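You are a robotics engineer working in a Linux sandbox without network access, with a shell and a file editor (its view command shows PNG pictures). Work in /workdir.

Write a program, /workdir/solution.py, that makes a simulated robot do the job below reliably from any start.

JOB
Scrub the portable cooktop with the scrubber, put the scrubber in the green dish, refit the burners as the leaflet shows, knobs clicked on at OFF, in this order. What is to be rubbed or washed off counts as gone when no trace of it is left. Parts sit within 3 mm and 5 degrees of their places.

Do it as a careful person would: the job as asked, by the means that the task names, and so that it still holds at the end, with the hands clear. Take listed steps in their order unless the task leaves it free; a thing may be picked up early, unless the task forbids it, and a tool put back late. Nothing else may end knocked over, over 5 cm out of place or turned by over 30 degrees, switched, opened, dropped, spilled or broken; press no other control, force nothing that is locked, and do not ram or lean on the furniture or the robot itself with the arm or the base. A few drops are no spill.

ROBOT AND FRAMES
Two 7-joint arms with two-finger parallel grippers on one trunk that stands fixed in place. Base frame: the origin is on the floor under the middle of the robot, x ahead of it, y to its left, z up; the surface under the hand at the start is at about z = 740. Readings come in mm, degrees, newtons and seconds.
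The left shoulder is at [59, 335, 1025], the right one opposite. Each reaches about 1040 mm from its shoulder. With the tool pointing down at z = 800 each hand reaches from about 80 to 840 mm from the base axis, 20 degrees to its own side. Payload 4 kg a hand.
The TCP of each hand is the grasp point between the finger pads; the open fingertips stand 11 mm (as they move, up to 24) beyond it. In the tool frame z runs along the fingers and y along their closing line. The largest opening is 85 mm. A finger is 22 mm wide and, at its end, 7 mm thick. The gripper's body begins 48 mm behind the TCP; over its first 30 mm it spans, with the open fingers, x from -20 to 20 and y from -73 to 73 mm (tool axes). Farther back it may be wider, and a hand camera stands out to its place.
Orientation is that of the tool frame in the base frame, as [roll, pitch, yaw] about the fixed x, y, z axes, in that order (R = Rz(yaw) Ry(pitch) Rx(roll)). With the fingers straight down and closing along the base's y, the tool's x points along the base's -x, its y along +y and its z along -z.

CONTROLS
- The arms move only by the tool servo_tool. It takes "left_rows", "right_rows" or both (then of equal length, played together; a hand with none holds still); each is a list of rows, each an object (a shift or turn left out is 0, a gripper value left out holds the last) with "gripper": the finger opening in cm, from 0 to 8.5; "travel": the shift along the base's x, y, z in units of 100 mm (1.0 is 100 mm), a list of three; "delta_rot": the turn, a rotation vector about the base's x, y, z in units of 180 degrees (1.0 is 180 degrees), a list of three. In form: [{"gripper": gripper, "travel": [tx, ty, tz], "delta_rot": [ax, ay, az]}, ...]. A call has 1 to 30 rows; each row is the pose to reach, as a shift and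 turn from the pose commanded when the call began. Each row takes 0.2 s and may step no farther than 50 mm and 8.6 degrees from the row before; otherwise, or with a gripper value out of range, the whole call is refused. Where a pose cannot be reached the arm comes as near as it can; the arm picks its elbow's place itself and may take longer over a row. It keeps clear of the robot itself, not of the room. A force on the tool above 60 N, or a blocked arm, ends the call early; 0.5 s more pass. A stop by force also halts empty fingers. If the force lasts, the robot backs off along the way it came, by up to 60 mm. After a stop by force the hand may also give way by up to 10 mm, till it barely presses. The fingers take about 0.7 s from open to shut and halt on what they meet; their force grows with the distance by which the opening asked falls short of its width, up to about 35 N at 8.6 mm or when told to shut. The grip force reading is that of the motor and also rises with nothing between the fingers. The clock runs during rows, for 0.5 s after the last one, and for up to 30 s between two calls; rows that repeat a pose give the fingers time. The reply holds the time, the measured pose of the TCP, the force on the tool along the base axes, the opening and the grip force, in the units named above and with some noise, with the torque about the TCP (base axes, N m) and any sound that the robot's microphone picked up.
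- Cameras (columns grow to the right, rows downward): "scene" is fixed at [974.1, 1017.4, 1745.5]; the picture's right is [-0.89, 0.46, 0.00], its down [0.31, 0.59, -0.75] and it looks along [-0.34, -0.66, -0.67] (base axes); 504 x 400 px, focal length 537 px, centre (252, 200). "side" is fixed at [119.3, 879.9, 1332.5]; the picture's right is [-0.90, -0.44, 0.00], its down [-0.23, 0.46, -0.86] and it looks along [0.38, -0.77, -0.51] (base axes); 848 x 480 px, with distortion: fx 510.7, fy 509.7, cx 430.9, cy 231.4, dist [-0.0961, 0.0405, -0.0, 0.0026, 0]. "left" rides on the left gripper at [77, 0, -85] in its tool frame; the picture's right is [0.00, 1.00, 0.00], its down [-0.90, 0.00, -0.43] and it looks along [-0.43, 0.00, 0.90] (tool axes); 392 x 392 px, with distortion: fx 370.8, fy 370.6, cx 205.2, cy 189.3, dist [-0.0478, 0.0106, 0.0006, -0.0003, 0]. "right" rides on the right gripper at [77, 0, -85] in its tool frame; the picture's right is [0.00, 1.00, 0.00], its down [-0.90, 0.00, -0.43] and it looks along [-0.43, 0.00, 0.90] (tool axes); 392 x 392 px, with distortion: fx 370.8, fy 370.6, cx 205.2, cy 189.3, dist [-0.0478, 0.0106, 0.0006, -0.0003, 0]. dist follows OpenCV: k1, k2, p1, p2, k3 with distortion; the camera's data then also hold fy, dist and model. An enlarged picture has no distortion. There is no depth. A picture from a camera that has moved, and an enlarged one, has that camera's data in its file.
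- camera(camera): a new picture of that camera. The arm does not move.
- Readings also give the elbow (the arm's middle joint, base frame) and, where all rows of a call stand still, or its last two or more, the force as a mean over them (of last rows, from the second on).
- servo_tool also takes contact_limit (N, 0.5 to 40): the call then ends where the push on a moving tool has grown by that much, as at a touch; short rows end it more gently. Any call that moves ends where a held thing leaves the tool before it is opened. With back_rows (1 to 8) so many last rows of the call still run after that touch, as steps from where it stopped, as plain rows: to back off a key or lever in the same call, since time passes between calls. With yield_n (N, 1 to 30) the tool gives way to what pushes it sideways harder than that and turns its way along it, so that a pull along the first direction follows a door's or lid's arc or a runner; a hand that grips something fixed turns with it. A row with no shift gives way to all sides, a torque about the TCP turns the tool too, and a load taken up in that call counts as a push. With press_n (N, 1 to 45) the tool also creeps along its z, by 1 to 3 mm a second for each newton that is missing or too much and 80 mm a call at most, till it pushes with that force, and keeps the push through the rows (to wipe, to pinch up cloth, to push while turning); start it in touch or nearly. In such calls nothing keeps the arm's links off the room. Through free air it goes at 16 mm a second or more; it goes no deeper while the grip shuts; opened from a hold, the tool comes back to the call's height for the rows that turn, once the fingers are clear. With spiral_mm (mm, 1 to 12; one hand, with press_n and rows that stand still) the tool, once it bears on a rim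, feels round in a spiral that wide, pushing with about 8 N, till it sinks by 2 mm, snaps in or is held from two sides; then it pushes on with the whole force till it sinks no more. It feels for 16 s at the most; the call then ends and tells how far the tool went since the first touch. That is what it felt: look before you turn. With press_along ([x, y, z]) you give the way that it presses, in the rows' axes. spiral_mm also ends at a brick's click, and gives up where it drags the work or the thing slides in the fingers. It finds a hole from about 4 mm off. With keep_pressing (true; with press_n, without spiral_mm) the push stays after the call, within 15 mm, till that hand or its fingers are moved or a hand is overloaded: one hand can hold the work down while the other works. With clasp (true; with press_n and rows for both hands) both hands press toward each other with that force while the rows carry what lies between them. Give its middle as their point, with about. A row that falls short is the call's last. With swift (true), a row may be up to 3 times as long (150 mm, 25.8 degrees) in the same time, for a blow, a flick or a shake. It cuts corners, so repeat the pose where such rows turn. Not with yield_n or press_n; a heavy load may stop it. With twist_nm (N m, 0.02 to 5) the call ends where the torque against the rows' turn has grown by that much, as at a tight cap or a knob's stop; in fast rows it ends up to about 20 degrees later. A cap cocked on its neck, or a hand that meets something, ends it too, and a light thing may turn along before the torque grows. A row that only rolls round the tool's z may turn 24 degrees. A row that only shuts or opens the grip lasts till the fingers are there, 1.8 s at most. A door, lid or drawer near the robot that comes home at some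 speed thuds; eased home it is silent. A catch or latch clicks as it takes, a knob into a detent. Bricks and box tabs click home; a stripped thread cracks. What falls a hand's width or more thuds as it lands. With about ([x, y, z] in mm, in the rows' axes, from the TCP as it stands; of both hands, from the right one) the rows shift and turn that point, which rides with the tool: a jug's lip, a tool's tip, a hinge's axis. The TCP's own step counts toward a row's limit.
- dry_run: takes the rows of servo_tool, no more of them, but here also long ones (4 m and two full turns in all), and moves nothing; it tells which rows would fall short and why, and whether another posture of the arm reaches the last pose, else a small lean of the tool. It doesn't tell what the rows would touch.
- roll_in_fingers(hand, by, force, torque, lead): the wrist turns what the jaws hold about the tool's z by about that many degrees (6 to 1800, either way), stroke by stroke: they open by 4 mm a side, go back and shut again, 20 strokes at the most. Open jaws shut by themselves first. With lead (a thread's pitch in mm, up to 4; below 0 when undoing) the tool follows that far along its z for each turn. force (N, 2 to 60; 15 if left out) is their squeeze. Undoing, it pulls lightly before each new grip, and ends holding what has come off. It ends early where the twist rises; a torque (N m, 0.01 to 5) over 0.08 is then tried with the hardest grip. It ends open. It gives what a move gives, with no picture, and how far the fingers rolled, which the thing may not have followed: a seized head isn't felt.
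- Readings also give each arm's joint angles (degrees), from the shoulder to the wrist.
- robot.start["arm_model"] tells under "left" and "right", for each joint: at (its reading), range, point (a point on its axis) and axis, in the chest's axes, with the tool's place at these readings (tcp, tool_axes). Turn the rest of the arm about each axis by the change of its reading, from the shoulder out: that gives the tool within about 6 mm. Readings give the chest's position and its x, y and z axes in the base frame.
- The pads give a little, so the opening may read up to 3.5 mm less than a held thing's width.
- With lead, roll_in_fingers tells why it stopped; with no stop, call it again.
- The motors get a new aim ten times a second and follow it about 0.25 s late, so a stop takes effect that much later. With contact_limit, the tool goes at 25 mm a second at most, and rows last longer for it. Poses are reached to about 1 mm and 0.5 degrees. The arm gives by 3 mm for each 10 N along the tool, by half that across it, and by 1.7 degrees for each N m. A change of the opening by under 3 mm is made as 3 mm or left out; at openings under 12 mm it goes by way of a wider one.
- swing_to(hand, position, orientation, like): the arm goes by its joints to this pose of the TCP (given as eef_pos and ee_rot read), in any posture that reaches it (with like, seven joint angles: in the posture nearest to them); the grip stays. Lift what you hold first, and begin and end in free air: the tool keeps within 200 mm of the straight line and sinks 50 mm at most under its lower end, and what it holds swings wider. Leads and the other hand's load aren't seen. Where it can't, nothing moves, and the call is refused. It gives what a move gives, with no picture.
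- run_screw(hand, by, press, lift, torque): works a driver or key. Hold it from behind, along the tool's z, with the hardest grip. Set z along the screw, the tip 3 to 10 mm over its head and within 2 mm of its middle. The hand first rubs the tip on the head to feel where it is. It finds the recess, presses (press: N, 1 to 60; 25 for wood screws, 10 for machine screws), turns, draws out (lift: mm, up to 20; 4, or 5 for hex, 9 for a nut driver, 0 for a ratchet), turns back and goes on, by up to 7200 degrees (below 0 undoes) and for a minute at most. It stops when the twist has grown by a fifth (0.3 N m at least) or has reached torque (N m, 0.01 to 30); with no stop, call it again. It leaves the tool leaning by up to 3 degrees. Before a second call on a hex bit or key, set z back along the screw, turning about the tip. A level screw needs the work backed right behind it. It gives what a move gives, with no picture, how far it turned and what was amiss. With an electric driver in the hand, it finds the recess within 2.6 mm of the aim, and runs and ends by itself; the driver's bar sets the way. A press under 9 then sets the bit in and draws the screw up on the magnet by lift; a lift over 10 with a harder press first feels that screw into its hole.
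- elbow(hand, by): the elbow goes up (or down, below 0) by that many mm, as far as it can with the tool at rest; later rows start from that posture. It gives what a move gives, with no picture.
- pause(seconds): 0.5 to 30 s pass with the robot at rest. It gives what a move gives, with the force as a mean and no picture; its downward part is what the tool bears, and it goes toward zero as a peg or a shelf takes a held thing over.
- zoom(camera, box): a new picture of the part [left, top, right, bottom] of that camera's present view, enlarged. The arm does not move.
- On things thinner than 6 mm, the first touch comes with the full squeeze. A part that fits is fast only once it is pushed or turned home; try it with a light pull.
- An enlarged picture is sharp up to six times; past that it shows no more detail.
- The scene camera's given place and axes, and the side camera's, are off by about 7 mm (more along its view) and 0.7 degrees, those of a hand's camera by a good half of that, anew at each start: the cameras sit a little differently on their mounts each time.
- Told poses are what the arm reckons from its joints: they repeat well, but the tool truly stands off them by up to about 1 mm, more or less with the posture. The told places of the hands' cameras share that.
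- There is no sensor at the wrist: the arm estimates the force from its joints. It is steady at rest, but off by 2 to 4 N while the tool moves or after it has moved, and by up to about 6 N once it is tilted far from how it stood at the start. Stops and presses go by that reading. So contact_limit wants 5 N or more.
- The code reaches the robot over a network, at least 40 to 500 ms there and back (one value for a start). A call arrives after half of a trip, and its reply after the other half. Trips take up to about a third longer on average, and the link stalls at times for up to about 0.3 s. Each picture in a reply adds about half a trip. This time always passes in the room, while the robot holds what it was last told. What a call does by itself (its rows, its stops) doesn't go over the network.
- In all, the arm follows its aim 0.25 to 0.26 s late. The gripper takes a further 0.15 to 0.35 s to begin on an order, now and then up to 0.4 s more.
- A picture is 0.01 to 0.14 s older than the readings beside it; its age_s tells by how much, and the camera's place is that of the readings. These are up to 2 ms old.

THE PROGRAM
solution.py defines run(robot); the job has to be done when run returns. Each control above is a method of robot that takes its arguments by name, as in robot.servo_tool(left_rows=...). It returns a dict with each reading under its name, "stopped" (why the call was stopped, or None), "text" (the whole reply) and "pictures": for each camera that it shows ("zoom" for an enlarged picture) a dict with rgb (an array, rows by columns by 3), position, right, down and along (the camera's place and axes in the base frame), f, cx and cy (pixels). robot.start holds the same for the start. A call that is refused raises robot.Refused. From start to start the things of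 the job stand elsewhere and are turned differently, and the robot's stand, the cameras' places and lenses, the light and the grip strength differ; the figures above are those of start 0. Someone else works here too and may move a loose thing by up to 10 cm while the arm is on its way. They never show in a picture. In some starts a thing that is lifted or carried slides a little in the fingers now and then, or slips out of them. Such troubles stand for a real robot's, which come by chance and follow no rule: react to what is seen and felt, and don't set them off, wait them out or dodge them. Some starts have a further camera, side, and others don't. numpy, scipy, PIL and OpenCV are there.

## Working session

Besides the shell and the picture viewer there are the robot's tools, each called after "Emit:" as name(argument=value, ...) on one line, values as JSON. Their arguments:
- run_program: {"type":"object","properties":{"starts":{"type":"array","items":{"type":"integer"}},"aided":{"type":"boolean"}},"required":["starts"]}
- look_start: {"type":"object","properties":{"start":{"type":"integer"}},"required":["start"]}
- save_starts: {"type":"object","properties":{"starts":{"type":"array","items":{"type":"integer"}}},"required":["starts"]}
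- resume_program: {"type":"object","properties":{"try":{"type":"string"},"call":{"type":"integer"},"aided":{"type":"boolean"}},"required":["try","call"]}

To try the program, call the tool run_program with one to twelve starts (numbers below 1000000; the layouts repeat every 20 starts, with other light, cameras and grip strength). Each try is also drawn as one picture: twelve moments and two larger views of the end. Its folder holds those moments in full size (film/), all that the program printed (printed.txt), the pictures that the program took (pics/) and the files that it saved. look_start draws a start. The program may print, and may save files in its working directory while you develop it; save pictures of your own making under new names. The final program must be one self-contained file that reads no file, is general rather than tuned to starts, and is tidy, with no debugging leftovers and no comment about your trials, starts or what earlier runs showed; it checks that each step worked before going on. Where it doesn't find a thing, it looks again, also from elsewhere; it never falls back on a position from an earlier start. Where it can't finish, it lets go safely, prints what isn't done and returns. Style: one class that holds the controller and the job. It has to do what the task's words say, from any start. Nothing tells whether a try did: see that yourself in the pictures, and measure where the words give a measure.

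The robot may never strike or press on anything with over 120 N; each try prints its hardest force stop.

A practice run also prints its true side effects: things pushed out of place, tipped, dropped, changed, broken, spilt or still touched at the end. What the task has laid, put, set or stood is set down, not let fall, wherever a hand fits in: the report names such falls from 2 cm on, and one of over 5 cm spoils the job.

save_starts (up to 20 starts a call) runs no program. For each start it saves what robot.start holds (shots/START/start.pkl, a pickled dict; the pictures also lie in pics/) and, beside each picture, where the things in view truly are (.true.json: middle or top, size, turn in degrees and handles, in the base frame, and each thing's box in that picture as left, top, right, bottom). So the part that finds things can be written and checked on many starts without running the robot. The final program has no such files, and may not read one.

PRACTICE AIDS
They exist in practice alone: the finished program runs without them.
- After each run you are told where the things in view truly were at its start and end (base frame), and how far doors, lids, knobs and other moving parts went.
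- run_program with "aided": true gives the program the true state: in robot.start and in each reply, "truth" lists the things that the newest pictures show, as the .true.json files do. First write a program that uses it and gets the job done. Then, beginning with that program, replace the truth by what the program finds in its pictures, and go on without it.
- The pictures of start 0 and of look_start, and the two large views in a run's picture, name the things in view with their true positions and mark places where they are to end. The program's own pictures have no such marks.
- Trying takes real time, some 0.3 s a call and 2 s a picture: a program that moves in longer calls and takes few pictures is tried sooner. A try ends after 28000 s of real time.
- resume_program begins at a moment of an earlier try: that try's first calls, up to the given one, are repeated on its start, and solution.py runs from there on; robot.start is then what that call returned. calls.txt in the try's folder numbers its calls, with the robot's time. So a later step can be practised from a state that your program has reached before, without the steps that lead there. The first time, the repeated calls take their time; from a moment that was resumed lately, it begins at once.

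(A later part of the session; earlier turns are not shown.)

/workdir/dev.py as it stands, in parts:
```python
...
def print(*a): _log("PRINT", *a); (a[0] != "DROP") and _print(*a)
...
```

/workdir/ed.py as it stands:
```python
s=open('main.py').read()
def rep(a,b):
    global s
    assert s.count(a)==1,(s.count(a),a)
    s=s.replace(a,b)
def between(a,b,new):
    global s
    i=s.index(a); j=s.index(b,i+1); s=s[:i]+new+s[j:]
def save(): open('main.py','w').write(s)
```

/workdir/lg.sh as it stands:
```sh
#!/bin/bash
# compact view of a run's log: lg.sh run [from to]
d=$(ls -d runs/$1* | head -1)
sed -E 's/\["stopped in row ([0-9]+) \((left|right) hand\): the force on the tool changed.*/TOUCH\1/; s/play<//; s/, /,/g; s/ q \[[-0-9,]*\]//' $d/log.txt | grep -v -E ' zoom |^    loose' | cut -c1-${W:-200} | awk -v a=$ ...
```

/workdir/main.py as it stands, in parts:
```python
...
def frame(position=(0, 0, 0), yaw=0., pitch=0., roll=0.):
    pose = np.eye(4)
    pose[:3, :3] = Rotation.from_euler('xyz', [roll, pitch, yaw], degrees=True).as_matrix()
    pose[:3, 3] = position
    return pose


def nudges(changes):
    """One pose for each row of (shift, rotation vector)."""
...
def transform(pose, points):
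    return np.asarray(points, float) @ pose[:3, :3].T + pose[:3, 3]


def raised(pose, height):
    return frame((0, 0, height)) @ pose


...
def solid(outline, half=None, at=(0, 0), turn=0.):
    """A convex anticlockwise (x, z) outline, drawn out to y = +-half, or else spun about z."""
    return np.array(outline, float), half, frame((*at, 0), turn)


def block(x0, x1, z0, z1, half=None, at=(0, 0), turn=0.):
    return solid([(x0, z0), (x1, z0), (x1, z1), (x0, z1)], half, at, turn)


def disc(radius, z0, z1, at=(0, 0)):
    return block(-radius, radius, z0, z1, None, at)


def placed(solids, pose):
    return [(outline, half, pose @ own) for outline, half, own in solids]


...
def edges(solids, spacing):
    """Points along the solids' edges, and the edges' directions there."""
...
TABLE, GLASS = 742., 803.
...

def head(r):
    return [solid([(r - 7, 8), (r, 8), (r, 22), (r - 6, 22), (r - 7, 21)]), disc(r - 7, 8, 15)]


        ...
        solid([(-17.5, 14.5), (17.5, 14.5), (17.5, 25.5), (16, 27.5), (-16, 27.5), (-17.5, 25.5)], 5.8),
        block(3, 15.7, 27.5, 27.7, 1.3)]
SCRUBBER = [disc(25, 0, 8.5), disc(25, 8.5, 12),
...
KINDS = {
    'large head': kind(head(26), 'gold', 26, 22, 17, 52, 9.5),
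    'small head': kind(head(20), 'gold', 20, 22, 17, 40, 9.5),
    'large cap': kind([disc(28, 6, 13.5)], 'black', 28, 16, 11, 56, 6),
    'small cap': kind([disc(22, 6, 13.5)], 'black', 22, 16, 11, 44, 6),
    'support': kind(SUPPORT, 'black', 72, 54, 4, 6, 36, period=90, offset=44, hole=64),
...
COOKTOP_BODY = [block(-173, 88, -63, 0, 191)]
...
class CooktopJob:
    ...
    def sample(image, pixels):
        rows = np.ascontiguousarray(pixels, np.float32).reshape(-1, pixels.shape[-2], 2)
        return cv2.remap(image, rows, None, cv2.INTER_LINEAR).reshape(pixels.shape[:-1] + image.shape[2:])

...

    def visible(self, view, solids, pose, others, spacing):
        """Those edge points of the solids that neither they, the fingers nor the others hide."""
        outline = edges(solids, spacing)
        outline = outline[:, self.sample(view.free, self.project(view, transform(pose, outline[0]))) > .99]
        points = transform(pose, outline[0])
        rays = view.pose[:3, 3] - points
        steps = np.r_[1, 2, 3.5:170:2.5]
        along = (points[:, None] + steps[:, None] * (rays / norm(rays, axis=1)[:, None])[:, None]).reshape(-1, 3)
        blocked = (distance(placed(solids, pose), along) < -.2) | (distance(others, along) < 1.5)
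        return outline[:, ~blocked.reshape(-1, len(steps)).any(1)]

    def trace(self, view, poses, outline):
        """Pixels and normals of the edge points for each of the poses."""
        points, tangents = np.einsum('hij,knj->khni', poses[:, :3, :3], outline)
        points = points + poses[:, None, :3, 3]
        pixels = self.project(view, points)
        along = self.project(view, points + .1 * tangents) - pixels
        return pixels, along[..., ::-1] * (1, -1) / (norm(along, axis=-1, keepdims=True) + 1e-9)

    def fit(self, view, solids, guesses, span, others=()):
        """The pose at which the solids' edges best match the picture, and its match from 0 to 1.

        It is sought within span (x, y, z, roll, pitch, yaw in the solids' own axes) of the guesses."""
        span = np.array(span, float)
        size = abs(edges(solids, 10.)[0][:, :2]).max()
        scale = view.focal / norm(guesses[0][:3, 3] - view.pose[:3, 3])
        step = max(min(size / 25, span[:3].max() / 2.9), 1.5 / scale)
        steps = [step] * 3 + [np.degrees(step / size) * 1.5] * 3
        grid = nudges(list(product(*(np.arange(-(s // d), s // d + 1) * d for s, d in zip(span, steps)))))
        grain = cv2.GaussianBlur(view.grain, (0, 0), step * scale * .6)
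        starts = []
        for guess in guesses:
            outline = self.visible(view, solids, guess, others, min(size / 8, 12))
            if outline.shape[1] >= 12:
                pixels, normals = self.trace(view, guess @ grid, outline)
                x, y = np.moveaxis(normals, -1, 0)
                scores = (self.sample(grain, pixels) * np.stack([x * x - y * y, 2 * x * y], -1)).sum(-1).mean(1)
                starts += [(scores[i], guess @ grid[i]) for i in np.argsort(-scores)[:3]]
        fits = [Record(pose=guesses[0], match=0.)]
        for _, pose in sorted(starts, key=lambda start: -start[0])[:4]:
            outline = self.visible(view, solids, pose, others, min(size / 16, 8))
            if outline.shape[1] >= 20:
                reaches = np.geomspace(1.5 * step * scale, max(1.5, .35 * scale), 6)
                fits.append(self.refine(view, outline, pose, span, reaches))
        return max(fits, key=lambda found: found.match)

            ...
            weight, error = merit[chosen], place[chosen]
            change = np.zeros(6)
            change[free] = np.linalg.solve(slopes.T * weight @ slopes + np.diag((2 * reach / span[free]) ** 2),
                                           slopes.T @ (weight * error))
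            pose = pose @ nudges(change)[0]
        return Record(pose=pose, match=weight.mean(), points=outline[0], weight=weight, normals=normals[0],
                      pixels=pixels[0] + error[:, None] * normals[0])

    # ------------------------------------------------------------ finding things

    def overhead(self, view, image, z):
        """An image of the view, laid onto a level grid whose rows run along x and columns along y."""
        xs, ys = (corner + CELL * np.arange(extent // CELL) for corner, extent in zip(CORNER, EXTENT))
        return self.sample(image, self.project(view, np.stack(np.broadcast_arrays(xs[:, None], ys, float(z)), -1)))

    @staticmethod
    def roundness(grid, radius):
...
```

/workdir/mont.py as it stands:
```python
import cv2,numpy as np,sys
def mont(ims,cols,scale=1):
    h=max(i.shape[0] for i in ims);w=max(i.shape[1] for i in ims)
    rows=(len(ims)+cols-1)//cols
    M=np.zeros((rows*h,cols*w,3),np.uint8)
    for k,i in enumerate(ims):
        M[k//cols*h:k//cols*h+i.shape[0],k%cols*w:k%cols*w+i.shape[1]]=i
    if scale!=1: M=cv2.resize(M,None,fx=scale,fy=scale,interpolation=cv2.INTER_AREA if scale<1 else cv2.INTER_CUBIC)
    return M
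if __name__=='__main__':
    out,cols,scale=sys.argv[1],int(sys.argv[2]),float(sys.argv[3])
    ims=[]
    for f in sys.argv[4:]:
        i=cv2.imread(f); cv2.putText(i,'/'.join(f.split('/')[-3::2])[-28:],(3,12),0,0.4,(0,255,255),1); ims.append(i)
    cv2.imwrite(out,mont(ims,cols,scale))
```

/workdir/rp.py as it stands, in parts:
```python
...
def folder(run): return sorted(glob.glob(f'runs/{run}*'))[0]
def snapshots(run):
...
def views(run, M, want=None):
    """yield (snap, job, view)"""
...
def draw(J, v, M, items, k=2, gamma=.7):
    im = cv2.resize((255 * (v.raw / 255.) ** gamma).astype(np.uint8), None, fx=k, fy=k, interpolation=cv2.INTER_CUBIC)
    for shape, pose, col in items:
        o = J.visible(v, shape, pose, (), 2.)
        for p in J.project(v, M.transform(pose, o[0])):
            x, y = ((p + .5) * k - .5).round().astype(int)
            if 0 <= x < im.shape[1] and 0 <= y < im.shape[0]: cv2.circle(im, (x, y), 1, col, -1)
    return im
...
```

Emit:
run_program(starts=[118,110,111,113,115], aided=true)

```text
start 118: the program ran to its end; ended at 397 s after 238 calls; force stops 0; side effects: hob scrubber was dropped, not set down; picture: runs/014_start118/film.png
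truly, at the start (base frame, mm): scrubber middle [570.0, -407.0, 766.0], turned -64.0 degrees; portable cooktop middle [424.0, -37.0, 783.0], turned -93.0 degrees; green dish top [574.0, -306.0, 749.0], turned -87.0 degrees; large burner head middle [494.0, 340.0, 755.0], turned -90.0 degrees; large burner cap middle [494.0, 245.0, 752.0], turned -90.0 degrees; pan support middle [375.0, 290.0, 771.0], turned -90.0 degrees; small burner head middle [486.0, -315.0, 755.0], turned -87.0 degrees; small burner cap middle [491.0, -410.0, 752.0], turned -87.0 degrees; pan support middle [370.0, -371.0, 771.0], turned -87.0 degrees; burner knob middle [604.0, 357.0, 758.0], turned 81.0 degrees; burner knob middle [575.0, 272.0, 758.0], turned 134.0 degrees; scrubber tray middle [457.0, -367.0, 745.0], turned -87.0 degrees; green dish middle [574.0, -306.0, 752.0], turned -87.0 degrees; knob tray middle [462.0, 290.0, 745.0], turned -90.0 degrees
truly, at the end (base frame, mm): scrubber middle [406.0, -183.0, 831.0], turned -103.0 degrees; portable cooktop middle [424.0, -37.0, 783.0], turned -93.0 degrees; green dish top [574.0, -306.0, 749.0], turned -87.0 degrees; large burner head middle [389.0, 57.0, 817.0], turned -80.0 degrees; large burner cap middle [396.0, 161.0, 768.0], turned -5.0 degrees; pan support middle [398.0, 196.0, 807.0], turned -104.0 degrees; small burner head middle [354.0, -116.0, 814.0], turned -85.0 degrees; small burner cap middle [507.0, -83.0, 811.0], turned -98.0 degrees; pan support middle [337.0, -104.0, 833.0], turned -92.0 degrees; burner knob middle [352.0, -10.0, 817.0], turned 78.0 degrees; burner knob middle [503.0, 333.0, 758.0], turned 131.0 degrees; knob tray middle [462.0, 290.0, 745.0], turned -90.0 degrees; scrubber tray middle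 [457.0, -367.0, 745.0], turned -87.0 degrees; green dish middle [574.0, -306.0, 752.0], turned -87.0 degrees
knob the fingers did not close on the knob as they should

start 110: the program ran to its end; ended at 395 s after 231 calls; force stops 0; side effects: hob scrubber was dropped, not set down; picture: runs/014_start110/film.png
truly, at the start (base frame, mm): scrubber middle [639.0, -355.0, 766.0], turned -105.0 degrees; portable cooktop middle [522.0, 57.0, 783.0], turned -90.0 degrees; green dish top [625.0, -227.0, 749.0], turned -93.0 degrees; large burner head middle [544.0, 440.0, 755.0], turned -90.0 degrees; large burner cap middle [544.0, 345.0, 752.0], turned -90.0 degrees; pan support middle [425.0, 390.0, 771.0], turned -90.0 degrees; small burner head middle [535.0, -245.0, 755.0], turned -55.0 degrees; small burner cap middle [533.0, -323.0, 752.0], turned -93.0 degrees; pan support middle [416.0, -272.0, 771.0], turned -93.0 degrees; burner knob middle [549.0, 579.0, 754.0], turned 170.0 degrees; burner knob middle [611.0, 365.0, 758.0], turned -144.0 degrees; scrubber tray middle [503.0, -276.0, 745.0], turned -93.0 degrees; green dish middle [625.0, -227.0, 752.0], turned -93.0 degrees; knob tray middle [512.0, 390.0, 745.0], turned -90.0 degrees; portable cooktop leaflet middle [829.0, 88.0, 873.0], turned -97.0 degrees
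truly, at the end (base frame, mm): scrubber middle [557.0, -219.0, 763.0], turned 104.0 degrees; portable cooktop middle [522.0, 57.0, 783.0], turned -90.0 degrees; green dish top [625.0, -227.0, 749.0], turned -93.0 degrees; large burner head middle [619.0, 425.0, 755.0], turned -88.0 degrees; large burner cap middle [457.0, 295.0, 756.0], turned 95.0 degrees; pan support middle [620.0, 232.0, 807.0], turned -81.0 degrees; small burner head middle [511.0, -45.0, 820.0], turned -51.0 degrees; small burner cap middle [526.0, -154.0, 754.0], turned 84.0 degrees; pan support middle [484.0, -165.0, 811.0], turned -119.0 degrees; burner knob middle [522.0, 352.0, 758.0], turned -149.0 degrees; burner knob middle [460.0, 130.0, 817.0], turned 130.0 degrees; scrubber tray middle [503.0, -276.0, 745.0], turned -93.0 degrees; green dish middle [625.0, -227.0, 752.0], turned -93.0 degrees; knob tray middle [512.0, 390.0, 745.0], turned -90.0 degrees; portable cooktop leaflet middle [829.0, 88.0, 873.0], turned -97.0 degrees
large head the large head is no longer where it was

start 111: the program ran to its end; ended at 418 s after 234 calls; force stops 0; side effects: hob scrubber was dropped, not set down; picture: runs/014_start111/film.png
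truly, at the start (base frame, mm): scrubber middle [675.0, -289.0, 762.0], turned -2.0 degrees; portable cooktop middle [480.0, 170.0, 783.0], turned -92.0 degrees; green dish top [580.0, -114.0, 749.0], turned -90.0 degrees; large burner head middle [494.0, 540.0, 755.0], turned -90.0 degrees; large burner cap middle [494.0, 445.0, 752.0], turned -90.0 degrees; pan support middle [375.0, 490.0, 771.0], turned -90.0 degrees; small burner head middle [492.0, -119.0, 755.0], turned -90.0 degrees; small burner cap middle [496.0, -200.0, 752.0], turned 9.0 degrees; pan support middle [374.0, -170.0, 771.0], turned -90.0 degrees; burner knob middle [581.0, 477.0, 758.0], turned 33.0 degrees; burner knob middle [716.0, 389.0, 754.0], turned -118.0 degrees; scrubber tray middle [461.0, -169.0, 745.0], turned -90.0 degrees; knob tray middle [462.0, 490.0, 745.0], turned -90.0 degrees; green dish middle [580.0, -114.0, 752.0], turned -90.0 degrees
truly, at the end (base frame, mm): scrubber middle [430.0, 2.0, 825.0], turned -2.0 degrees; portable cooktop middle [480.0, 170.0, 783.0], turned -92.0 degrees; green dish top [580.0, -114.0, 749.0], turned -90.0 degrees; large burner head middle [412.0, 248.0, 814.0], turned -86.0 degrees; large burner cap middle [435.0, 304.0, 812.0], turned -92.0 degrees; pan support middle [382.0, 225.0, 837.0], turned -96.0 degrees; small burner head middle [454.0, -93.0, 755.0], turned -84.0 degrees; small burner cap middle [409.0, 113.0, 811.0], turned 139.0 degrees; pan support middle [498.0, 206.0, 842.0], turned -105.0 degrees; burner knob middle [490.0, 245.0, 829.0], turned 69.0 degrees; burner knob middle [558.0, 343.0, 817.0], turned -118.0 degrees; portable cooktop leaflet middle [778.0, 118.0, 873.0], turned -81.0 degrees; scrubber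 tray middle [461.0, -169.0, 745.0], turned -90.0 degrees; knob tray middle [462.0, 490.0, 745.0], turned -90.0 degrees; green dish middle [580.0, -114.0, 752.0], turned -90.0 degrees
small head the small head is no longer where it was

start 113: the program ran to its end; ended at 377 s after 232 calls; force stops 0; side effects: none; picture: runs/014_start113/film.png
truly, at the start (base frame, mm): scrubber middle [506.0, -405.0, 766.0], turned -2.0 degrees; portable cooktop middle [417.0, 9.0, 783.0], turned -92.0 degrees; green dish top [527.0, -279.0, 749.0], turned -93.0 degrees; large burner head middle [434.0, 385.0, 755.0], turned -88.0 degrees; large burner cap middle [451.0, 288.0, 752.0], turned 2.0 degrees; pan support middle [317.0, 331.0, 771.0], turned -88.0 degrees; small burner head middle [450.0, -292.0, 755.0], turned 2.0 degrees; small burner cap middle [424.0, -353.0, 752.0], turned -8.0 degrees; pan support middle [318.0, -324.0, 771.0], turned -93.0 degrees; burner knob middle [511.0, 505.0, 754.0], turned -36.0 degrees; burner knob middle [515.0, 392.0, 758.0], turned 78.0 degrees; green dish middle [527.0, -279.0, 752.0], turned -93.0 degrees; scrubber tray middle [405.0, -328.0, 745.0], turned -93.0 degrees; knob tray middle [404.0, 334.0, 745.0], turned -88.0 degrees; portable cooktop leaflet middle [753.0, 52.0, 873.0], turned -98.0 degrees
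truly, at the end (base frame, mm): scrubber middle [368.0, -144.0, 825.0], turned 2.0 degrees; portable cooktop middle [417.0, 9.0, 783.0], turned -92.0 degrees; green dish top [527.0, -279.0, 749.0], turned -93.0 degrees; large burner head middle [480.0, 16.0, 814.0], turned -83.0 degrees; large burner cap middle [409.0, 137.0, 817.0], turned -3.0 degrees; pan support middle [311.0, 212.0, 806.0], turned -97.0 degrees; small burner head middle [438.0, -260.0, 755.0], turned 2.0 degrees; small burner cap middle [425.0, -174.0, 811.0], turned -17.0 degrees; pan support middle [346.0, -299.0, 771.0], turned -92.0 degrees; burner knob middle [392.0, 81.0, 821.0], turned -33.0 degrees; burner knob middle [472.0, 62.0, 823.0], turned 83.0 degrees; scrubber tray middle [405.0, -328.0, 745.0], turned -93.0 degrees; green dish middle [527.0, -279.0, 752.0], turned -93.0 degrees; knob tray middle [404.0, 334.0, 745.0], turned -88.0 degrees
small head the small head slipped out of the fingers
support the support slipped out of the fingers

start 115: the program ran to its end; ended at 454 s after 259 calls; force stops 0; side effects: hob scrubber was dropped, not set down; picture: runs/014_start115/film.png
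truly, at the start (base frame, mm): scrubber middle [641.0, -495.0, 762.0], turned -94.0 degrees; portable cooktop middle [387.0, -44.0, 783.0], turned -91.0 degrees; green dish top [532.0, -315.0, 749.0], turned -90.0 degrees; large burner head middle [444.0, 340.0, 755.0], turned -85.0 degrees; large burner cap middle [452.0, 245.0, 752.0], turned -85.0 degrees; pan support middle [330.0, 280.0, 771.0], turned -85.0 degrees; small burner head middle [444.0, -320.0, 755.0], turned -90.0 degrees; small burner cap middle [445.0, -379.0, 752.0], turned 0.0 degrees; pan support middle [325.0, -370.0, 771.0], turned -90.0 degrees; burner knob middle [522.0, 377.0, 758.0], turned 36.0 degrees; burner knob middle [535.0, 209.0, 758.0], turned 55.0 degrees; scrubber tray middle [412.0, -370.0, 745.0], turned -90.0 degrees; green dish middle [532.0, -315.0, 752.0], turned -90.0 degrees; portable cooktop leaflet middle [748.0, -76.0, 873.0], turned -79.0 degrees; knob tray middle [417.0, 287.0, 745.0], turned -85.0 degrees
truly, at the end (base frame, mm): scrubber middle [298.0, -54.0, 825.0], turned -88.0 degrees; portable cooktop middle [387.0, -44.0, 783.0], turned -91.0 degrees; green dish top [532.0, -315.0, 749.0], turned -90.0 degrees; large burner head middle [346.0, 72.0, 814.0], turned -80.0 degrees; large burner cap middle [325.0, 254.0, 752.0], turned -42.0 degrees; pan support middle [301.0, -114.0, 852.0], turned -79.0 degrees; small burner head middle [415.0, -200.0, 820.0], turned -100.0 degrees; small burner cap middle [446.0, -312.0, 752.0], turned 13.0 degrees; pan support middle [402.0, -262.0, 814.0], turned -96.0 degrees; burner knob middle [343.0, 193.0, 758.0], turned 94.0 degrees; burner knob middle [441.0, 118.0, 822.0], turned 52.0 degrees; knob tray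 middle [417.0, 287.0, 745.0], turned -85.0 degrees
```

```bash
cd /workdir && cat > drops.py <<'E'
import glob,re
def drops(pat='runs/014*'):
    out=[]
    for d in sorted(glob.glob(pat)):
        for l in open(d+'/log.txt'):
            m=re.match(r'PRINT DROP (.*?) (\d+) (\[.*?\]) (\[.*?\]) (\[.*\])',l)
            if m: out.append((d[5:],m[1],int(m[2]),eval(m[4]),eval(m[5])[0]))
    return out
if __name__=='__main__':
    import rp,cv2,numpy as np
    from mont import mont
    ims=[]
    for i,(run,name,n,mid,t) in enumerate(drops()):
        sn=rp.snapshots(run); pics=sorted(glob.glob(rp.folder(run)+'/pics/*_zoom.png'))
        k=[j for j,s in enumerate(sn) if s['n']>n][0]
        im=(255*(cv2.imread(pics[k])/255.)**.7).astype(np.uint8); im=cv2.resize(im,(196,196),interpolation=cv2.INTER_AREA)
        cv2.putText(im,f"{i} {name} t{t[0]} z{t[2][0]:.0f}",(3,12),0,.42,(0,0,255),1); ims.append(im)
    cv2.imwrite('v/a.png',mont(ims,7,1))
E
python drops.py; W=220 ./lg.sh 014_start118 | grep -B9 'PRINT knob' | cut -c1-150
```

```text
#155 261.1 travel<look_at l 14 [342.9,-36.2,996.1] [-179.9,6.5,-109.7] F [-0.7,1.0,-0.2] w 84.8 
#158 266.3 travel<look_at l 16 [378.9,-4.8,996.1] [-180.0,6.6,10.4] F [-2.1,0.1,-0.9] w 84.8 
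PRINT DROP knob 154 [356.0,-2.0,873.0] [352.0,-10.0,817.0] [(0,78.0,[803.0,830.0])]
#161 270.0 travel<take l 9 [574.6,271.6,908.1] [-180.0,0.1,43.4] F [-0.8,-0.4,-0.6] w 84.8 
#164 274.4 travel<take l 1 [574.8,271.9,908.1] [179.9,-0.2,43.9] F [-0.5,0.0,-2.2] w 33.9 
#165 275.6 move<take l 3 [574.5,271.5,822.9] [180.0,-0.1,43.9] F [-0.4,-0.3,0.9] w 33.9 
    fit measure take [575.3,272.1,744.0,0.0,0.0,-135.6] d [-0.9,0.0,2.0,0.0,0.0,0.4] match 0.75
#168 281.5 move<take l 8 [575.5,271.7,784.8] [180.0,-0.1,44.5] F [0.2,-0.3,0.0] w 33.9 
#169 282.7 jaws<take l 1 [575.6,271.7,784.8] [180.0,-0.1,44.5] F [0.1,-0.4,-0.1] w 0.0 
PRINT knob the fingers did not close on the knob as they should
```

View /workdir/v/a.png

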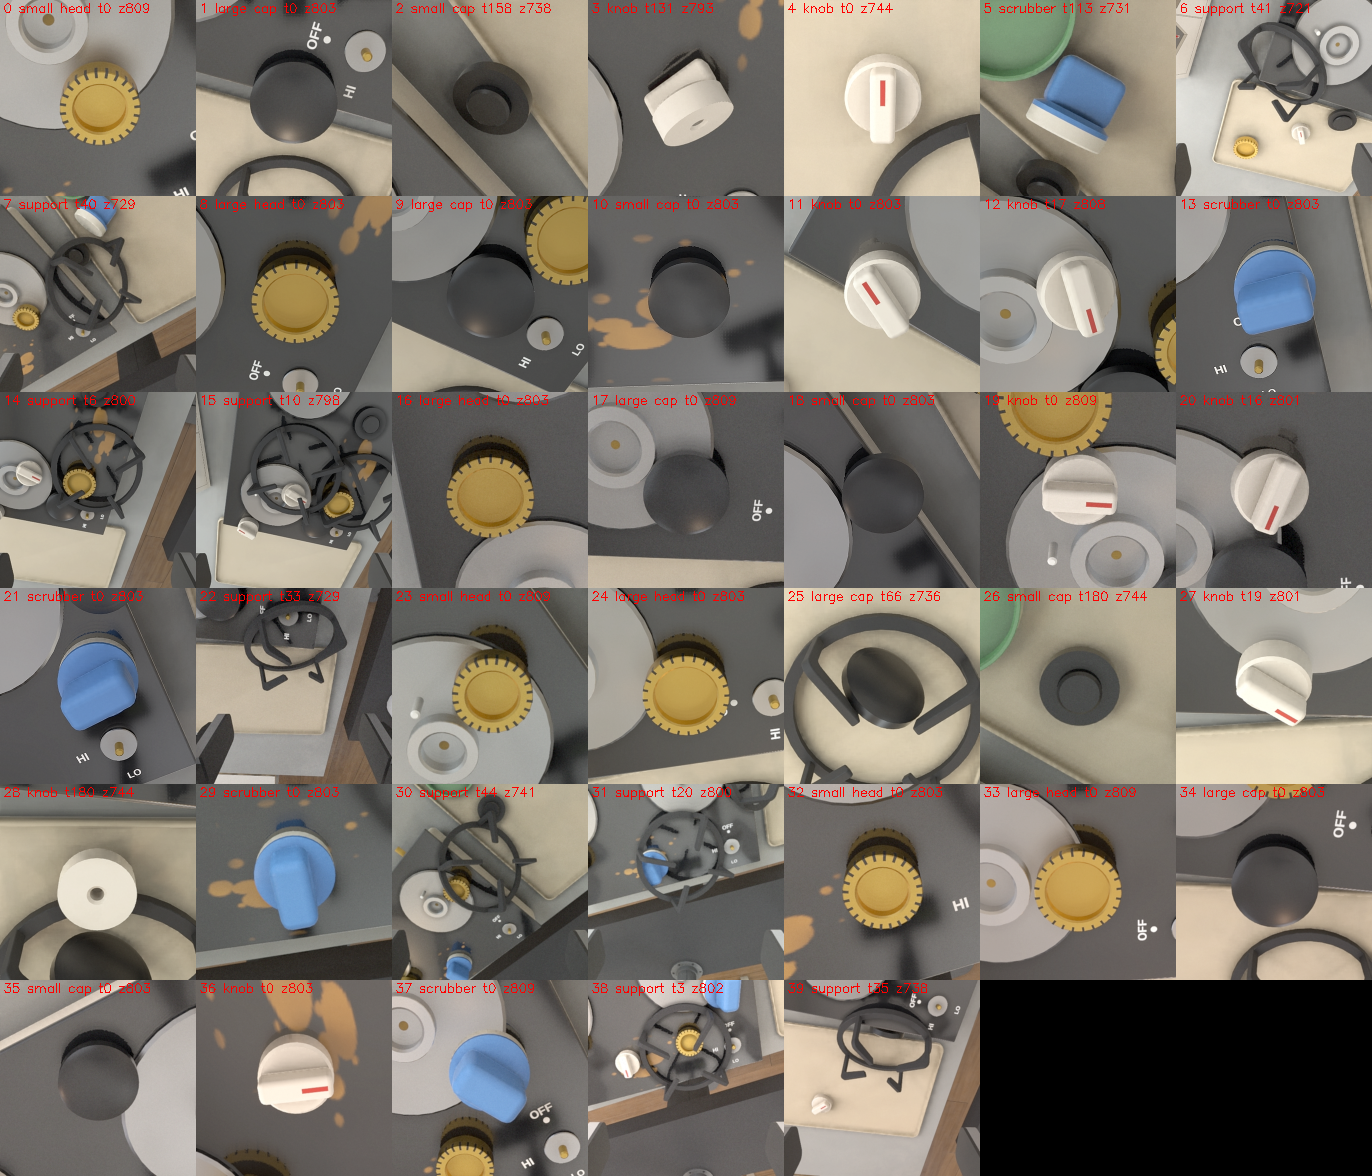

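```bash
cd /workdir && cp main.py main_v2.py && python - <<'E'
import ed,re
from ed import rep,between,save
between("    def fit(self, view, solids","    # ------------------------------------------------------------ finding things",'''    def fit(self, views, solids, guesses, span, others=(), keep=4):
        """The pose at which the solids' edges best match the pictures, and its match from 0 to 1.

        It is sought within span (x, y, z, roll, pitch, yaw in the solids' own axes) of the guesses."""
        span = np.array(span, float)
        size = abs(edges(solids, 10.)[0][:, :2]).max()
        scale = views[0].focal / norm(guesses[0][:3, 3] - views[0].pose[:3, 3])
        step = max(min(size / 25, span[:3].max() / 2.9), span[:3].max() / 8.9 * (len(views) > 1), 1.5 / scale)
        steps = [step] * 3 + [np.degrees(step / size) * 1.5] * 3
        grid = nudges(list(product(*(np.arange(-(s // d), s // d + 1) * d for s, d in zip(span, steps)))))
        grains = [cv2.GaussianBlur(view.grain, (0, 0), step * scale * .6) for view in views]
        coarse, fine = edges(solids, min(size / 8, 12)), edges(solids, min(size / 16, 8))
        starts = []
        for guess in guesses:
            scores = np.zeros(len(grid))
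            for view, grain in zip(views, grains):
                outline = self.visible(view, coarse, solids, guess, others)
                if outline.shape[1] >= 12:
                    pixels, normals = self.trace(view, guess @ grid, outline)
                    x, y = np.moveaxis(normals, -1, 0)
                    scores += (self.sample(grain, pixels) * np.stack([x * x - y * y, 2 * x * y], -1)).sum(-1).mean(1)
            starts += [(scores[i], guess @ grid[i]) for i in np.argsort(-scores)[:3 if len(guesses) < 9 else 1]]
        fits = [Record(pose=guesses[0], match=0.)]
        reaches = np.geomspace(1.5 * step * scale, max(1.5, .35 * scale), 6)
        for _, pose in sorted(starts, key=lambda start: -start[0])[:keep]:
            sights = [(view, self.visible(view, fine, solids, pose, others)) for view in views]
            sights = [(view, outline) for view, outline in sights if outline.shape[1] >= 20]
            if sights:
                fits.append(self.refine(sights, pose, span, reaches))
        return max(fits, key=lambda found: found.match)

    def nearest_edges(self, view, outline, pose, reach):
        """For each edge point: the pixel and normal of the picture's edge within reach, how far off and how
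        sure that is, and how the point's pixel shifts along the normal with the pose."""
        pixels, normals = self.trace(view, pose @ nudges(np.r_[np.zeros((1, 6)), np.eye(6) * .01]), outline)
        slopes = ((pixels[1:] - pixels[0]) * normals[0]).sum(-1).T / .01
        offsets = np.arange(-int(4 * reach) - 4, int(4 * reach) + 5) / 2
        profile = self.sample(view.image, pixels[0][:, None] + offsets[:, None] * normals[0][:, None])
        contrast = norm(profile[:, 2:] - profile[:, :-2], axis=2) / 3 ** .5
        before, here, after = contrast[:, :-2], contrast[:, 1:-1], contrast[:, 2:]
        peak = (here >= before) & (here > after)
        place = offsets[2:-2] + peak * (after - before) / np.maximum(4 * (2 * here - before - after), 1e-6)
        merit = peak * here ** 2 / (here ** 2 + 3. ** 2) * np.exp(-.5 * (place / reach) ** 2)
        chosen = np.arange(len(merit)), merit.argmax(1)
        return outline[0], pixels[0] + place[chosen][:, None] * normals[0], normals[0], place[chosen], merit[chosen], slopes

    def refine(self, sights, pose, span, reaches):
        """Draw the edge points to the pictures' nearest edges, seeking within ever fewer pixels."""
        for reach in reaches:
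            points, pixels, normals, error, weight, slopes = map(np.concatenate, zip(*(
                self.nearest_edges(view, outline, pose, reach) for view, outline in sights)))
            damping = np.diag((2 * reach / (span + 1e-6)) ** 2)
            pose = pose @ nudges(np.linalg.solve(slopes.T * weight @ slopes + damping, slopes.T @ (weight * error)))[0]
        return Record(pose=pose, match=weight.mean(), points=points, pixels=pixels, normals=normals, weight=weight)

''')
rep("""    def visible(self, view, solids, pose, others, spacing):
        \"\"\"Those edge points of the solids that neither they, the fingers nor the others hide.\"\"\"
        outline = edges(solids, spacing)
""","""    def visible(self, view, outline, solids, pose, others):
        \"\"\"Those of the solids' edge points that neither they, the fingers nor the others hide.\"\"\"
""")
ed.s=re.sub(r"self\.fit\(view, ","self.fit([view], ",ed.s)
rep("""def head(r):
    return [solid([(r - 7, 8), (r, 8), (r, 22), (r - 6, 22), (r - 7, 21)]), disc(r - 7, 8, 15)]
""","""def head(r, spigot):
    return [solid([(r - 7, 8), (r, 8), (r, 22), (r - 6, 22), (r - 7, 21)]), disc(r - 7, 8, 15), disc(spigot, 0, 8)]


def cap(r, spigot):
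    return [disc(r, 6, 13.5), disc(spigot, 0, 6)]
""")
rep("head(26)","head(26, 15)"); rep("head(20)","head(20, 11)"); rep("[disc(28, 6, 13.5)]","cap(28, 17)"); rep("[disc(22, 6, 13.5)]","cap(22, 11)")
rep("        block(3, 15.7, 27.5, 27.7, 1.3)]","        block(3, 15.7, 27.5, 27.7, 1.3), disc(3.5, -.1, 0)]")
save()
E
sed -i 's/o = J.visible(v, shape, pose, (), 2.)/o = J.visible(v, M.edges(shape, 2.), shape, pose, ())/' rp.py
cat > b1.py <<'E'
import main as M, rp, cv2, numpy as np, sys, time, pickle
from main import *
from mont import mont
from drops import drops
def case(i):
    run,name,n,mid,t=drops()[i]
    vs=list(rp.views(run,M,lambda s:n<=s['n']<=n+9))[:3]
    return name,np.array(mid),t,vs[0][1],[v for _,_,v in vs]
def tilt(P): return np.degrees(np.arccos(np.clip(P[2,2],-1,1)))
def examine(J,views,name,point):
    sort=KINDS[name]; others=placed(COOKTOP_BODY,raised(J.cooktop,-3))
    body=[part for part in sort.shape if not part[1]]
    corners=edges(sort.shape,8.)[0]; middle=frame((0,0,-sort.waist))
    tilts=(0,15,30,45,180) if name=='support' else range(0,181,20)
    turns=[frame(yaw=yaw,pitch=t)@middle for t in tilts for yaw in np.arange(0,360,360/(1+int(18*np.sin(np.radians(t)))))]
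    guesses=[frame((*point[:2],level-transform(T,corners)[:,2].min()))@T for T in turns for level in point[2:]]
    r=sort.radius*.5
    f=J.fit(views,body,guesses,(r,r,r,5,5,0),others,keep=12)
    flip=inv(middle)@frame(roll=180)@middle
    spin=range(0,min(sort.period,180),15)
    g=J.fit(views,sort.shape,[f.pose@F@frame(yaw=a) for F in (np.eye(4),flip) for a in spin],(3,3,3,5,5,7*(len(spin)>1)),others,keep=6)
    return f,g
if __name__=='__main__':
    ims=[]; rng=np.random.default_rng(0)
    for i in ([int(a) for a in sys.argv[2:]] or range(len(drops()))):
        name,mid,t,J,vs=case(i); t0=time.time()
        pt=np.r_[mid[:2]+rng.uniform(-1,1,2)*KINDS[name].radius*.25, TABLE if t[2][0]<780 else GLASS+4]
        f,g=examine(J,vs[1:],name,pt)
        c=transform(g.pose,(0,0,KINDS[name].height/2))
        print(i,name,'tilt',t[0],round(tilt(f.pose)),round(tilt(g.pose)),'err',round(norm(c-mid),1),'match',round(f.match,2),round(g.match,2),round(time.time()-t0,1),'' if norm(c-mid)<3 and abs(t[0]-tilt(g.pose))<6 else '<<<<',flush=True)
        ims+=[rp.draw(J,v,M,[(KINDS[name].shape,g.pose,(0,255,0))],k=1) for v in vs[1:]]
    cv2.imwrite(sys.argv[1],mont(ims,4,.85))
E
(python b1.py v/b.png $(seq 0 19) > v/1.txt & python b1.py v/c.png $(seq 20 39) > v/2.txt; wait); cat v/1.txt v/2.txt
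```

```text
Traceback (most recent call last):
  File "/workdir/b1.py", line 28, in <module>
    f,g=examine(J,vs[1:],name,pt)
        ~~~~~~~^^^^^^^^^^^^^^^^^^
  File "/workdir/b1.py", line 18, in examine
    f=J.fit(views,body,guesses,(r,r,r,5,5,0),others,keep=12)
  File "/workdir/main.py", line 474, in fit
    scores += (self.sample(grain, pixels) * np.stack([x * x - y * y, 2 * x * y], -1)).sum(-1).mean(1)
               ~~~~~~~~~~~^^^^^^^^^^^^^^^
  File "/workdir/main.py", line 377, in sample
    return cv2.remap(image, rows, None, cv2.INTER_LINEAR).reshape(pixels.shape[:-1] + image.shape[2:])
           ~~~~~~~~~^^^^^^^^^^^^^^^^^^^^^^^^^^^^^^^^^^^^^
cv2.error: OpenCV(4.12.0) /io/opencv/modules/imgproc/src/imgwarp.cpp:1713: error: (-215:Assertion failed) dst.cols < SHRT_MAX && dst.rows < SHRT_MAX && src.cols < SHRT_MAX && src.rows < SHRT_MAX in function 'remap'

Traceback (most recent call last):
  File "/workdir/b1.py", line 28, in <module>
    f,g=examine(J,vs[1:],name,pt)
        ~~~~~~~^^^^^^^^^^^^^^^^^^
  File "/workdir/b1.py", line 18, in examine
    f=J.fit(views,body,guesses,(r,r,r,5,5,0),others,keep=12)
  File "/workdir/main.py", line 474, in fit
    scores += (self.sample(grain, pixels) * np.stack([x * x - y * y, 2 * x * y], -1)).sum(-1).mean(1)
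               ~~~~~~~~~~~^^^^^^^^^^^^^^^
  File "/workdir/main.py", line 377, in sample
    return cv2.remap(image, rows, None, cv2.INTER_LINEAR).reshape(pixels.shape[:-1] + image.shape[2:])
           ~~~~~~~~~^^^^^^^^^^^^^^^^^^^^^^^^^^^^^^^^^^^^^
cv2.error: OpenCV(4.12.0) /io/opencv/modules/imgproc/src/imgwarp.cpp:1713: error: (-215:Assertion failed) dst.cols < SHRT_MAX && dst.rows < SHRT_MAX && src.cols < SHRT_MAX && src.rows < SHRT_MAX in function 'remap'
```

```bash
cd /workdir && python - <<'E'
from ed import rep,between,save
rep("others=(), keep=4):","others=(), keep=4, fineness=25):")
rep("step = max(min(size / 25, span[:3].max() / 2.9), span[:3].max() / 8.9 * (len(views) > 1), 1.5 / scale)","step = max(min(size / fineness, span[:3].max() / 2.9), 1.5 / scale)")
save()
E
sed -i 's/others,keep=12)/others,keep=12,fineness=8.5)/; s/others,keep=6)/others,keep=6,fineness=10)/' b1.py
(python b1.py v/b.png $(seq 0 19) > v/1.txt & python b1.py v/c.png $(seq 20 39) > v/2.txt; wait); cat v/1.txt v/2.txt
```

```text
0 small head tilt 0 0 0 err 0.6 match 0.8 0.8 9.6 
1 large cap tilt 0 0 0 err 0.5 match 0.72 0.73 5.9 
2 small cap tilt 158 21 21 err 3.8 match 0.67 0.7 3.8 <<<<
3 knob tilt 131 131 131 err 1.0 match 0.7 0.65 18.0 
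4 knob tilt 0 0 0 err 0.3 match 0.74 0.58 17.1 
5 scrubber tilt 113 116 113 err 0.9 match 0.66 0.66 19.3 
20 knob tilt 16 15 15 err 1.0 match 0.66 0.55 17.2 
21 scrubber tilt 0 0 0 err 0.8 match 0.86 0.65 17.4 Traceback (most recent call last):
  File "/workdir/b1.py", line 28, in <module>
    f,g=examine(J,vs[1:],name,pt)
        ~~~~~~~^^^^^^^^^^^^^^^^^^
  File "/workdir/b1.py", line 21, in examine
    g=J.fit(views,sort.shape,[f.pose@F@frame(yaw=a) for F in (np.eye(4),flip) for a in spin],(3,3,3,5,5,7*(len(spin)>1)),others,keep=6,fineness=10)
  File "/workdir/main.py", line 474, in fit
    scores += (self.sample(grain, pixels) * np.stack([x * x - y * y, 2 * x * y], -1)).sum(-1).mean(1)
               ~~~~~~~~~~~^^^^^^^^^^^^^^^
  File "/workdir/main.py", line 377, in sample
    return cv2.remap(image, rows, None, cv2.INTER_LINEAR).reshape(pixels.shape[:-1] + image.shape[2:])
           ~~~~~~~~~^^^^^^^^^^^^^^^^^^^^^^^^^^^^^^^^^^^^^
cv2.error: OpenCV(4.12.0) /io/opencv/modules/imgproc/src/imgwarp.cpp:1713: error: (-215:Assertion failed) dst.cols < SHRT_MAX && dst.rows < SHRT_MAX && src.cols < SHRT_MAX && src.rows < SHRT_MAX in function 'remap'

Traceback (most recent call last):
  File "/workdir/b1.py", line 28, in <module>
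    f,g=examine(J,vs[1:],name,pt)
        ~~~~~~~^^^^^^^^^^^^^^^^^^
  File "/workdir/b1.py", line 21, in examine
    g=J.fit(views,sort.shape,[f.pose@F@frame(yaw=a) for F in (np.eye(4),flip) for a in spin],(3,3,3,5,5,7*(len(spin)>1)),others,keep=6,fineness=10)
  File "/workdir/main.py", line 474, in fit
    scores += (self.sample(grain, pixels) * np.stack([x * x - y * y, 2 * x * y], -1)).sum(-1).mean(1)
               ~~~~~~~~~~~^^^^^^^^^^^^^^^
  File "/workdir/main.py", line 377, in sample
    return cv2.remap(image, rows, None, cv2.INTER_LINEAR).reshape(pixels.shape[:-1] + image.shape[2:])
           ~~~~~~~~~^^^^^^^^^^^^^^^^^^^^^^^^^^^^^^^^^^^^^
cv2.error: OpenCV(4.12.0) /io/opencv/modules/imgproc/src/imgwarp.cpp:1713: error: (-215:Assertion failed) dst.cols < SHRT_MAX && dst.rows < SHRT_MAX && src.cols < SHRT_MAX && src.rows < SHRT_MAX in function 'remap'
```

```bash
cd /workdir && python - <<'E'
from ed import rep,between,save
rep("steps = [step] * 3 + [np.degrees(step / size) * 1.5] * 3","steps = [step] * 3 + [max(3, np.degrees(step / size) * 1.5)] * 3")
rep("fits = [Record(pose=guesses[0], match=0.)]","fits = []")
rep("        return max(fits, key=lambda found: found.match)\n\n    def nearest_edges","        return max(fits, key=lambda found: (found.weight - .35).sum(), default=Record(pose=guesses[0], match=0.))\n\n    def nearest_edges")
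save()
E
export OMP_NUM_THREADS=1 OPENBLAS_NUM_THREADS=1; (python b1.py v/b.png $(seq 0 19) > v/1.txt & python b1.py v/c.png $(seq 20 39) > v/2.txt; wait); cat v/1.txt v/2.txt
```

```text
0 small head tilt 0 0 0 err 0.6 match 0.8 0.8 10.3 
1 large cap tilt 0 0 0 err 0.5 match 0.72 0.73 6.3 
2 small cap tilt 158 21 21 err 3.8 match 0.67 0.7 4.0 <<<<
3 knob tilt 131 131 131 err 1.0 match 0.7 0.65 18.3 
4 knob tilt 0 0 0 err 0.3 match 0.74 0.58 18.5 
5 scrubber tilt 113 116 113 err 0.9 match 0.66 0.65 19.6 
6 support tilt 41 43 41 err 1.2 match 0.58 0.69 13.6 
7 support tilt 40 31 36 err 5.3 match 0.41 0.43 13.6 <<<<
8 large head tilt 0 0 0 err 0.9 match 0.81 0.81 10.8 
9 large cap tilt 0 1 1 err 0.9 match 0.58 0.59 6.1 
10 small cap tilt 0 0 0 err 1.5 match 0.74 0.74 6.0 
11 knob tilt 0 2 1 err 1.4 match 0.68 0.59 17.7 
12 knob tilt 17 16 15 err 0.8 match 0.69 0.54 17.8 
13 scrubber tilt 0 1 1 err 1.6 match 0.85 0.63 16.6 
14 support tilt 6 177 7 err 0.4 match 0.48 0.62 12.5 
15 support tilt 10 170 170 err 45.9 match 0.6 0.61 12.5 <<<<
16 large head tilt 0 0 0 err 0.8 match 0.77 0.77 9.9 
17 large cap tilt 0 1 0 err 0.5 match 0.65 0.67 5.7 
18 small cap tilt 0 0 0 err 0.4 match 0.7 0.7 5.6 
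19 knob tilt 0 0 1 err 1.0 match 0.68 0.66 16.8 
20 knob tilt 16 15 15 err 1.0 match 0.66 0.55 18.7 
21 scrubber tilt 0 0 0 err 0.8 match 0.86 0.65 17.9 
22 support tilt 33 33 33 err 0.7 match 0.6 0.61 13.7 
23 small head tilt 0 0 0 err 1.0 match 0.81 0.81 10.5 
24 large head tilt 0 0 0 err 1.1 match 0.82 0.82 11.1 
25 large cap tilt 66 63 66 err 0.5 match 0.43 0.69 6.3 
26 small cap tilt 180 180 180 err 1.1 match 0.7 0.7 6.3 
27 knob tilt 19 18 18 err 0.6 match 0.63 0.66 18.4 
28 knob tilt 180 179 179 err 0.9 match 0.75 0.73 18.0 
29 scrubber tilt 0 1 2 err 1.6 match 0.78 0.59 17.8 
30 support tilt 44 43 41 err 4.5 match 0.41 0.45 13.5 <<<<
31 support tilt 20 30 155 err 51.7 match 0.43 0.47 12.9 <<<<
32 small head tilt 0 0 0 err 0.9 match 0.79 0.79 9.3 
33 large head tilt 0 0 0 err 0.3 match 0.79 0.79 9.8 
34 large cap tilt 0 0 0 err 0.8 match 0.74 0.74 5.7 
35 small cap tilt 0 0 0 err 0.7 match 0.72 0.73 5.5 
36 knob tilt 0 0 1 err 0.5 match 0.71 0.69 16.9 
37 scrubber tilt 0 0 1 err 1.0 match 0.75 0.58 16.9 
38 support tilt 3 8 177 err 47.3 match 0.56 0.62 11.1 <<<<
39 support tilt 35 17 164 err 72.7 match 0.49 0.47 9.5 <<<<
```

```bash
cd /workdir && export OMP_NUM_THREADS=1 OPENBLAS_NUM_THREADS=1; python b1.py v/b.png 2 7 15 31 38 39 | cut -c1-80
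```

```text
2 small cap tilt 158 12 12 err 5.7 match 0.55 0.58 4.3 <<<<
7 support tilt 40 41 40 err 0.6 match 0.45 0.56 13.0 
15 support tilt 10 170 170 err 45.9 match 0.56 0.61 12.1 <<<<
31 support tilt 20 17 166 err 83.5 match 0.4 0.42 7.3 <<<<
38 support tilt 3 2 177 err 47.4 match 0.6 0.62 12.0 <<<<
39 support tilt 35 16 162 err 77.5 match 0.48 0.42 9.3 <<<<
```

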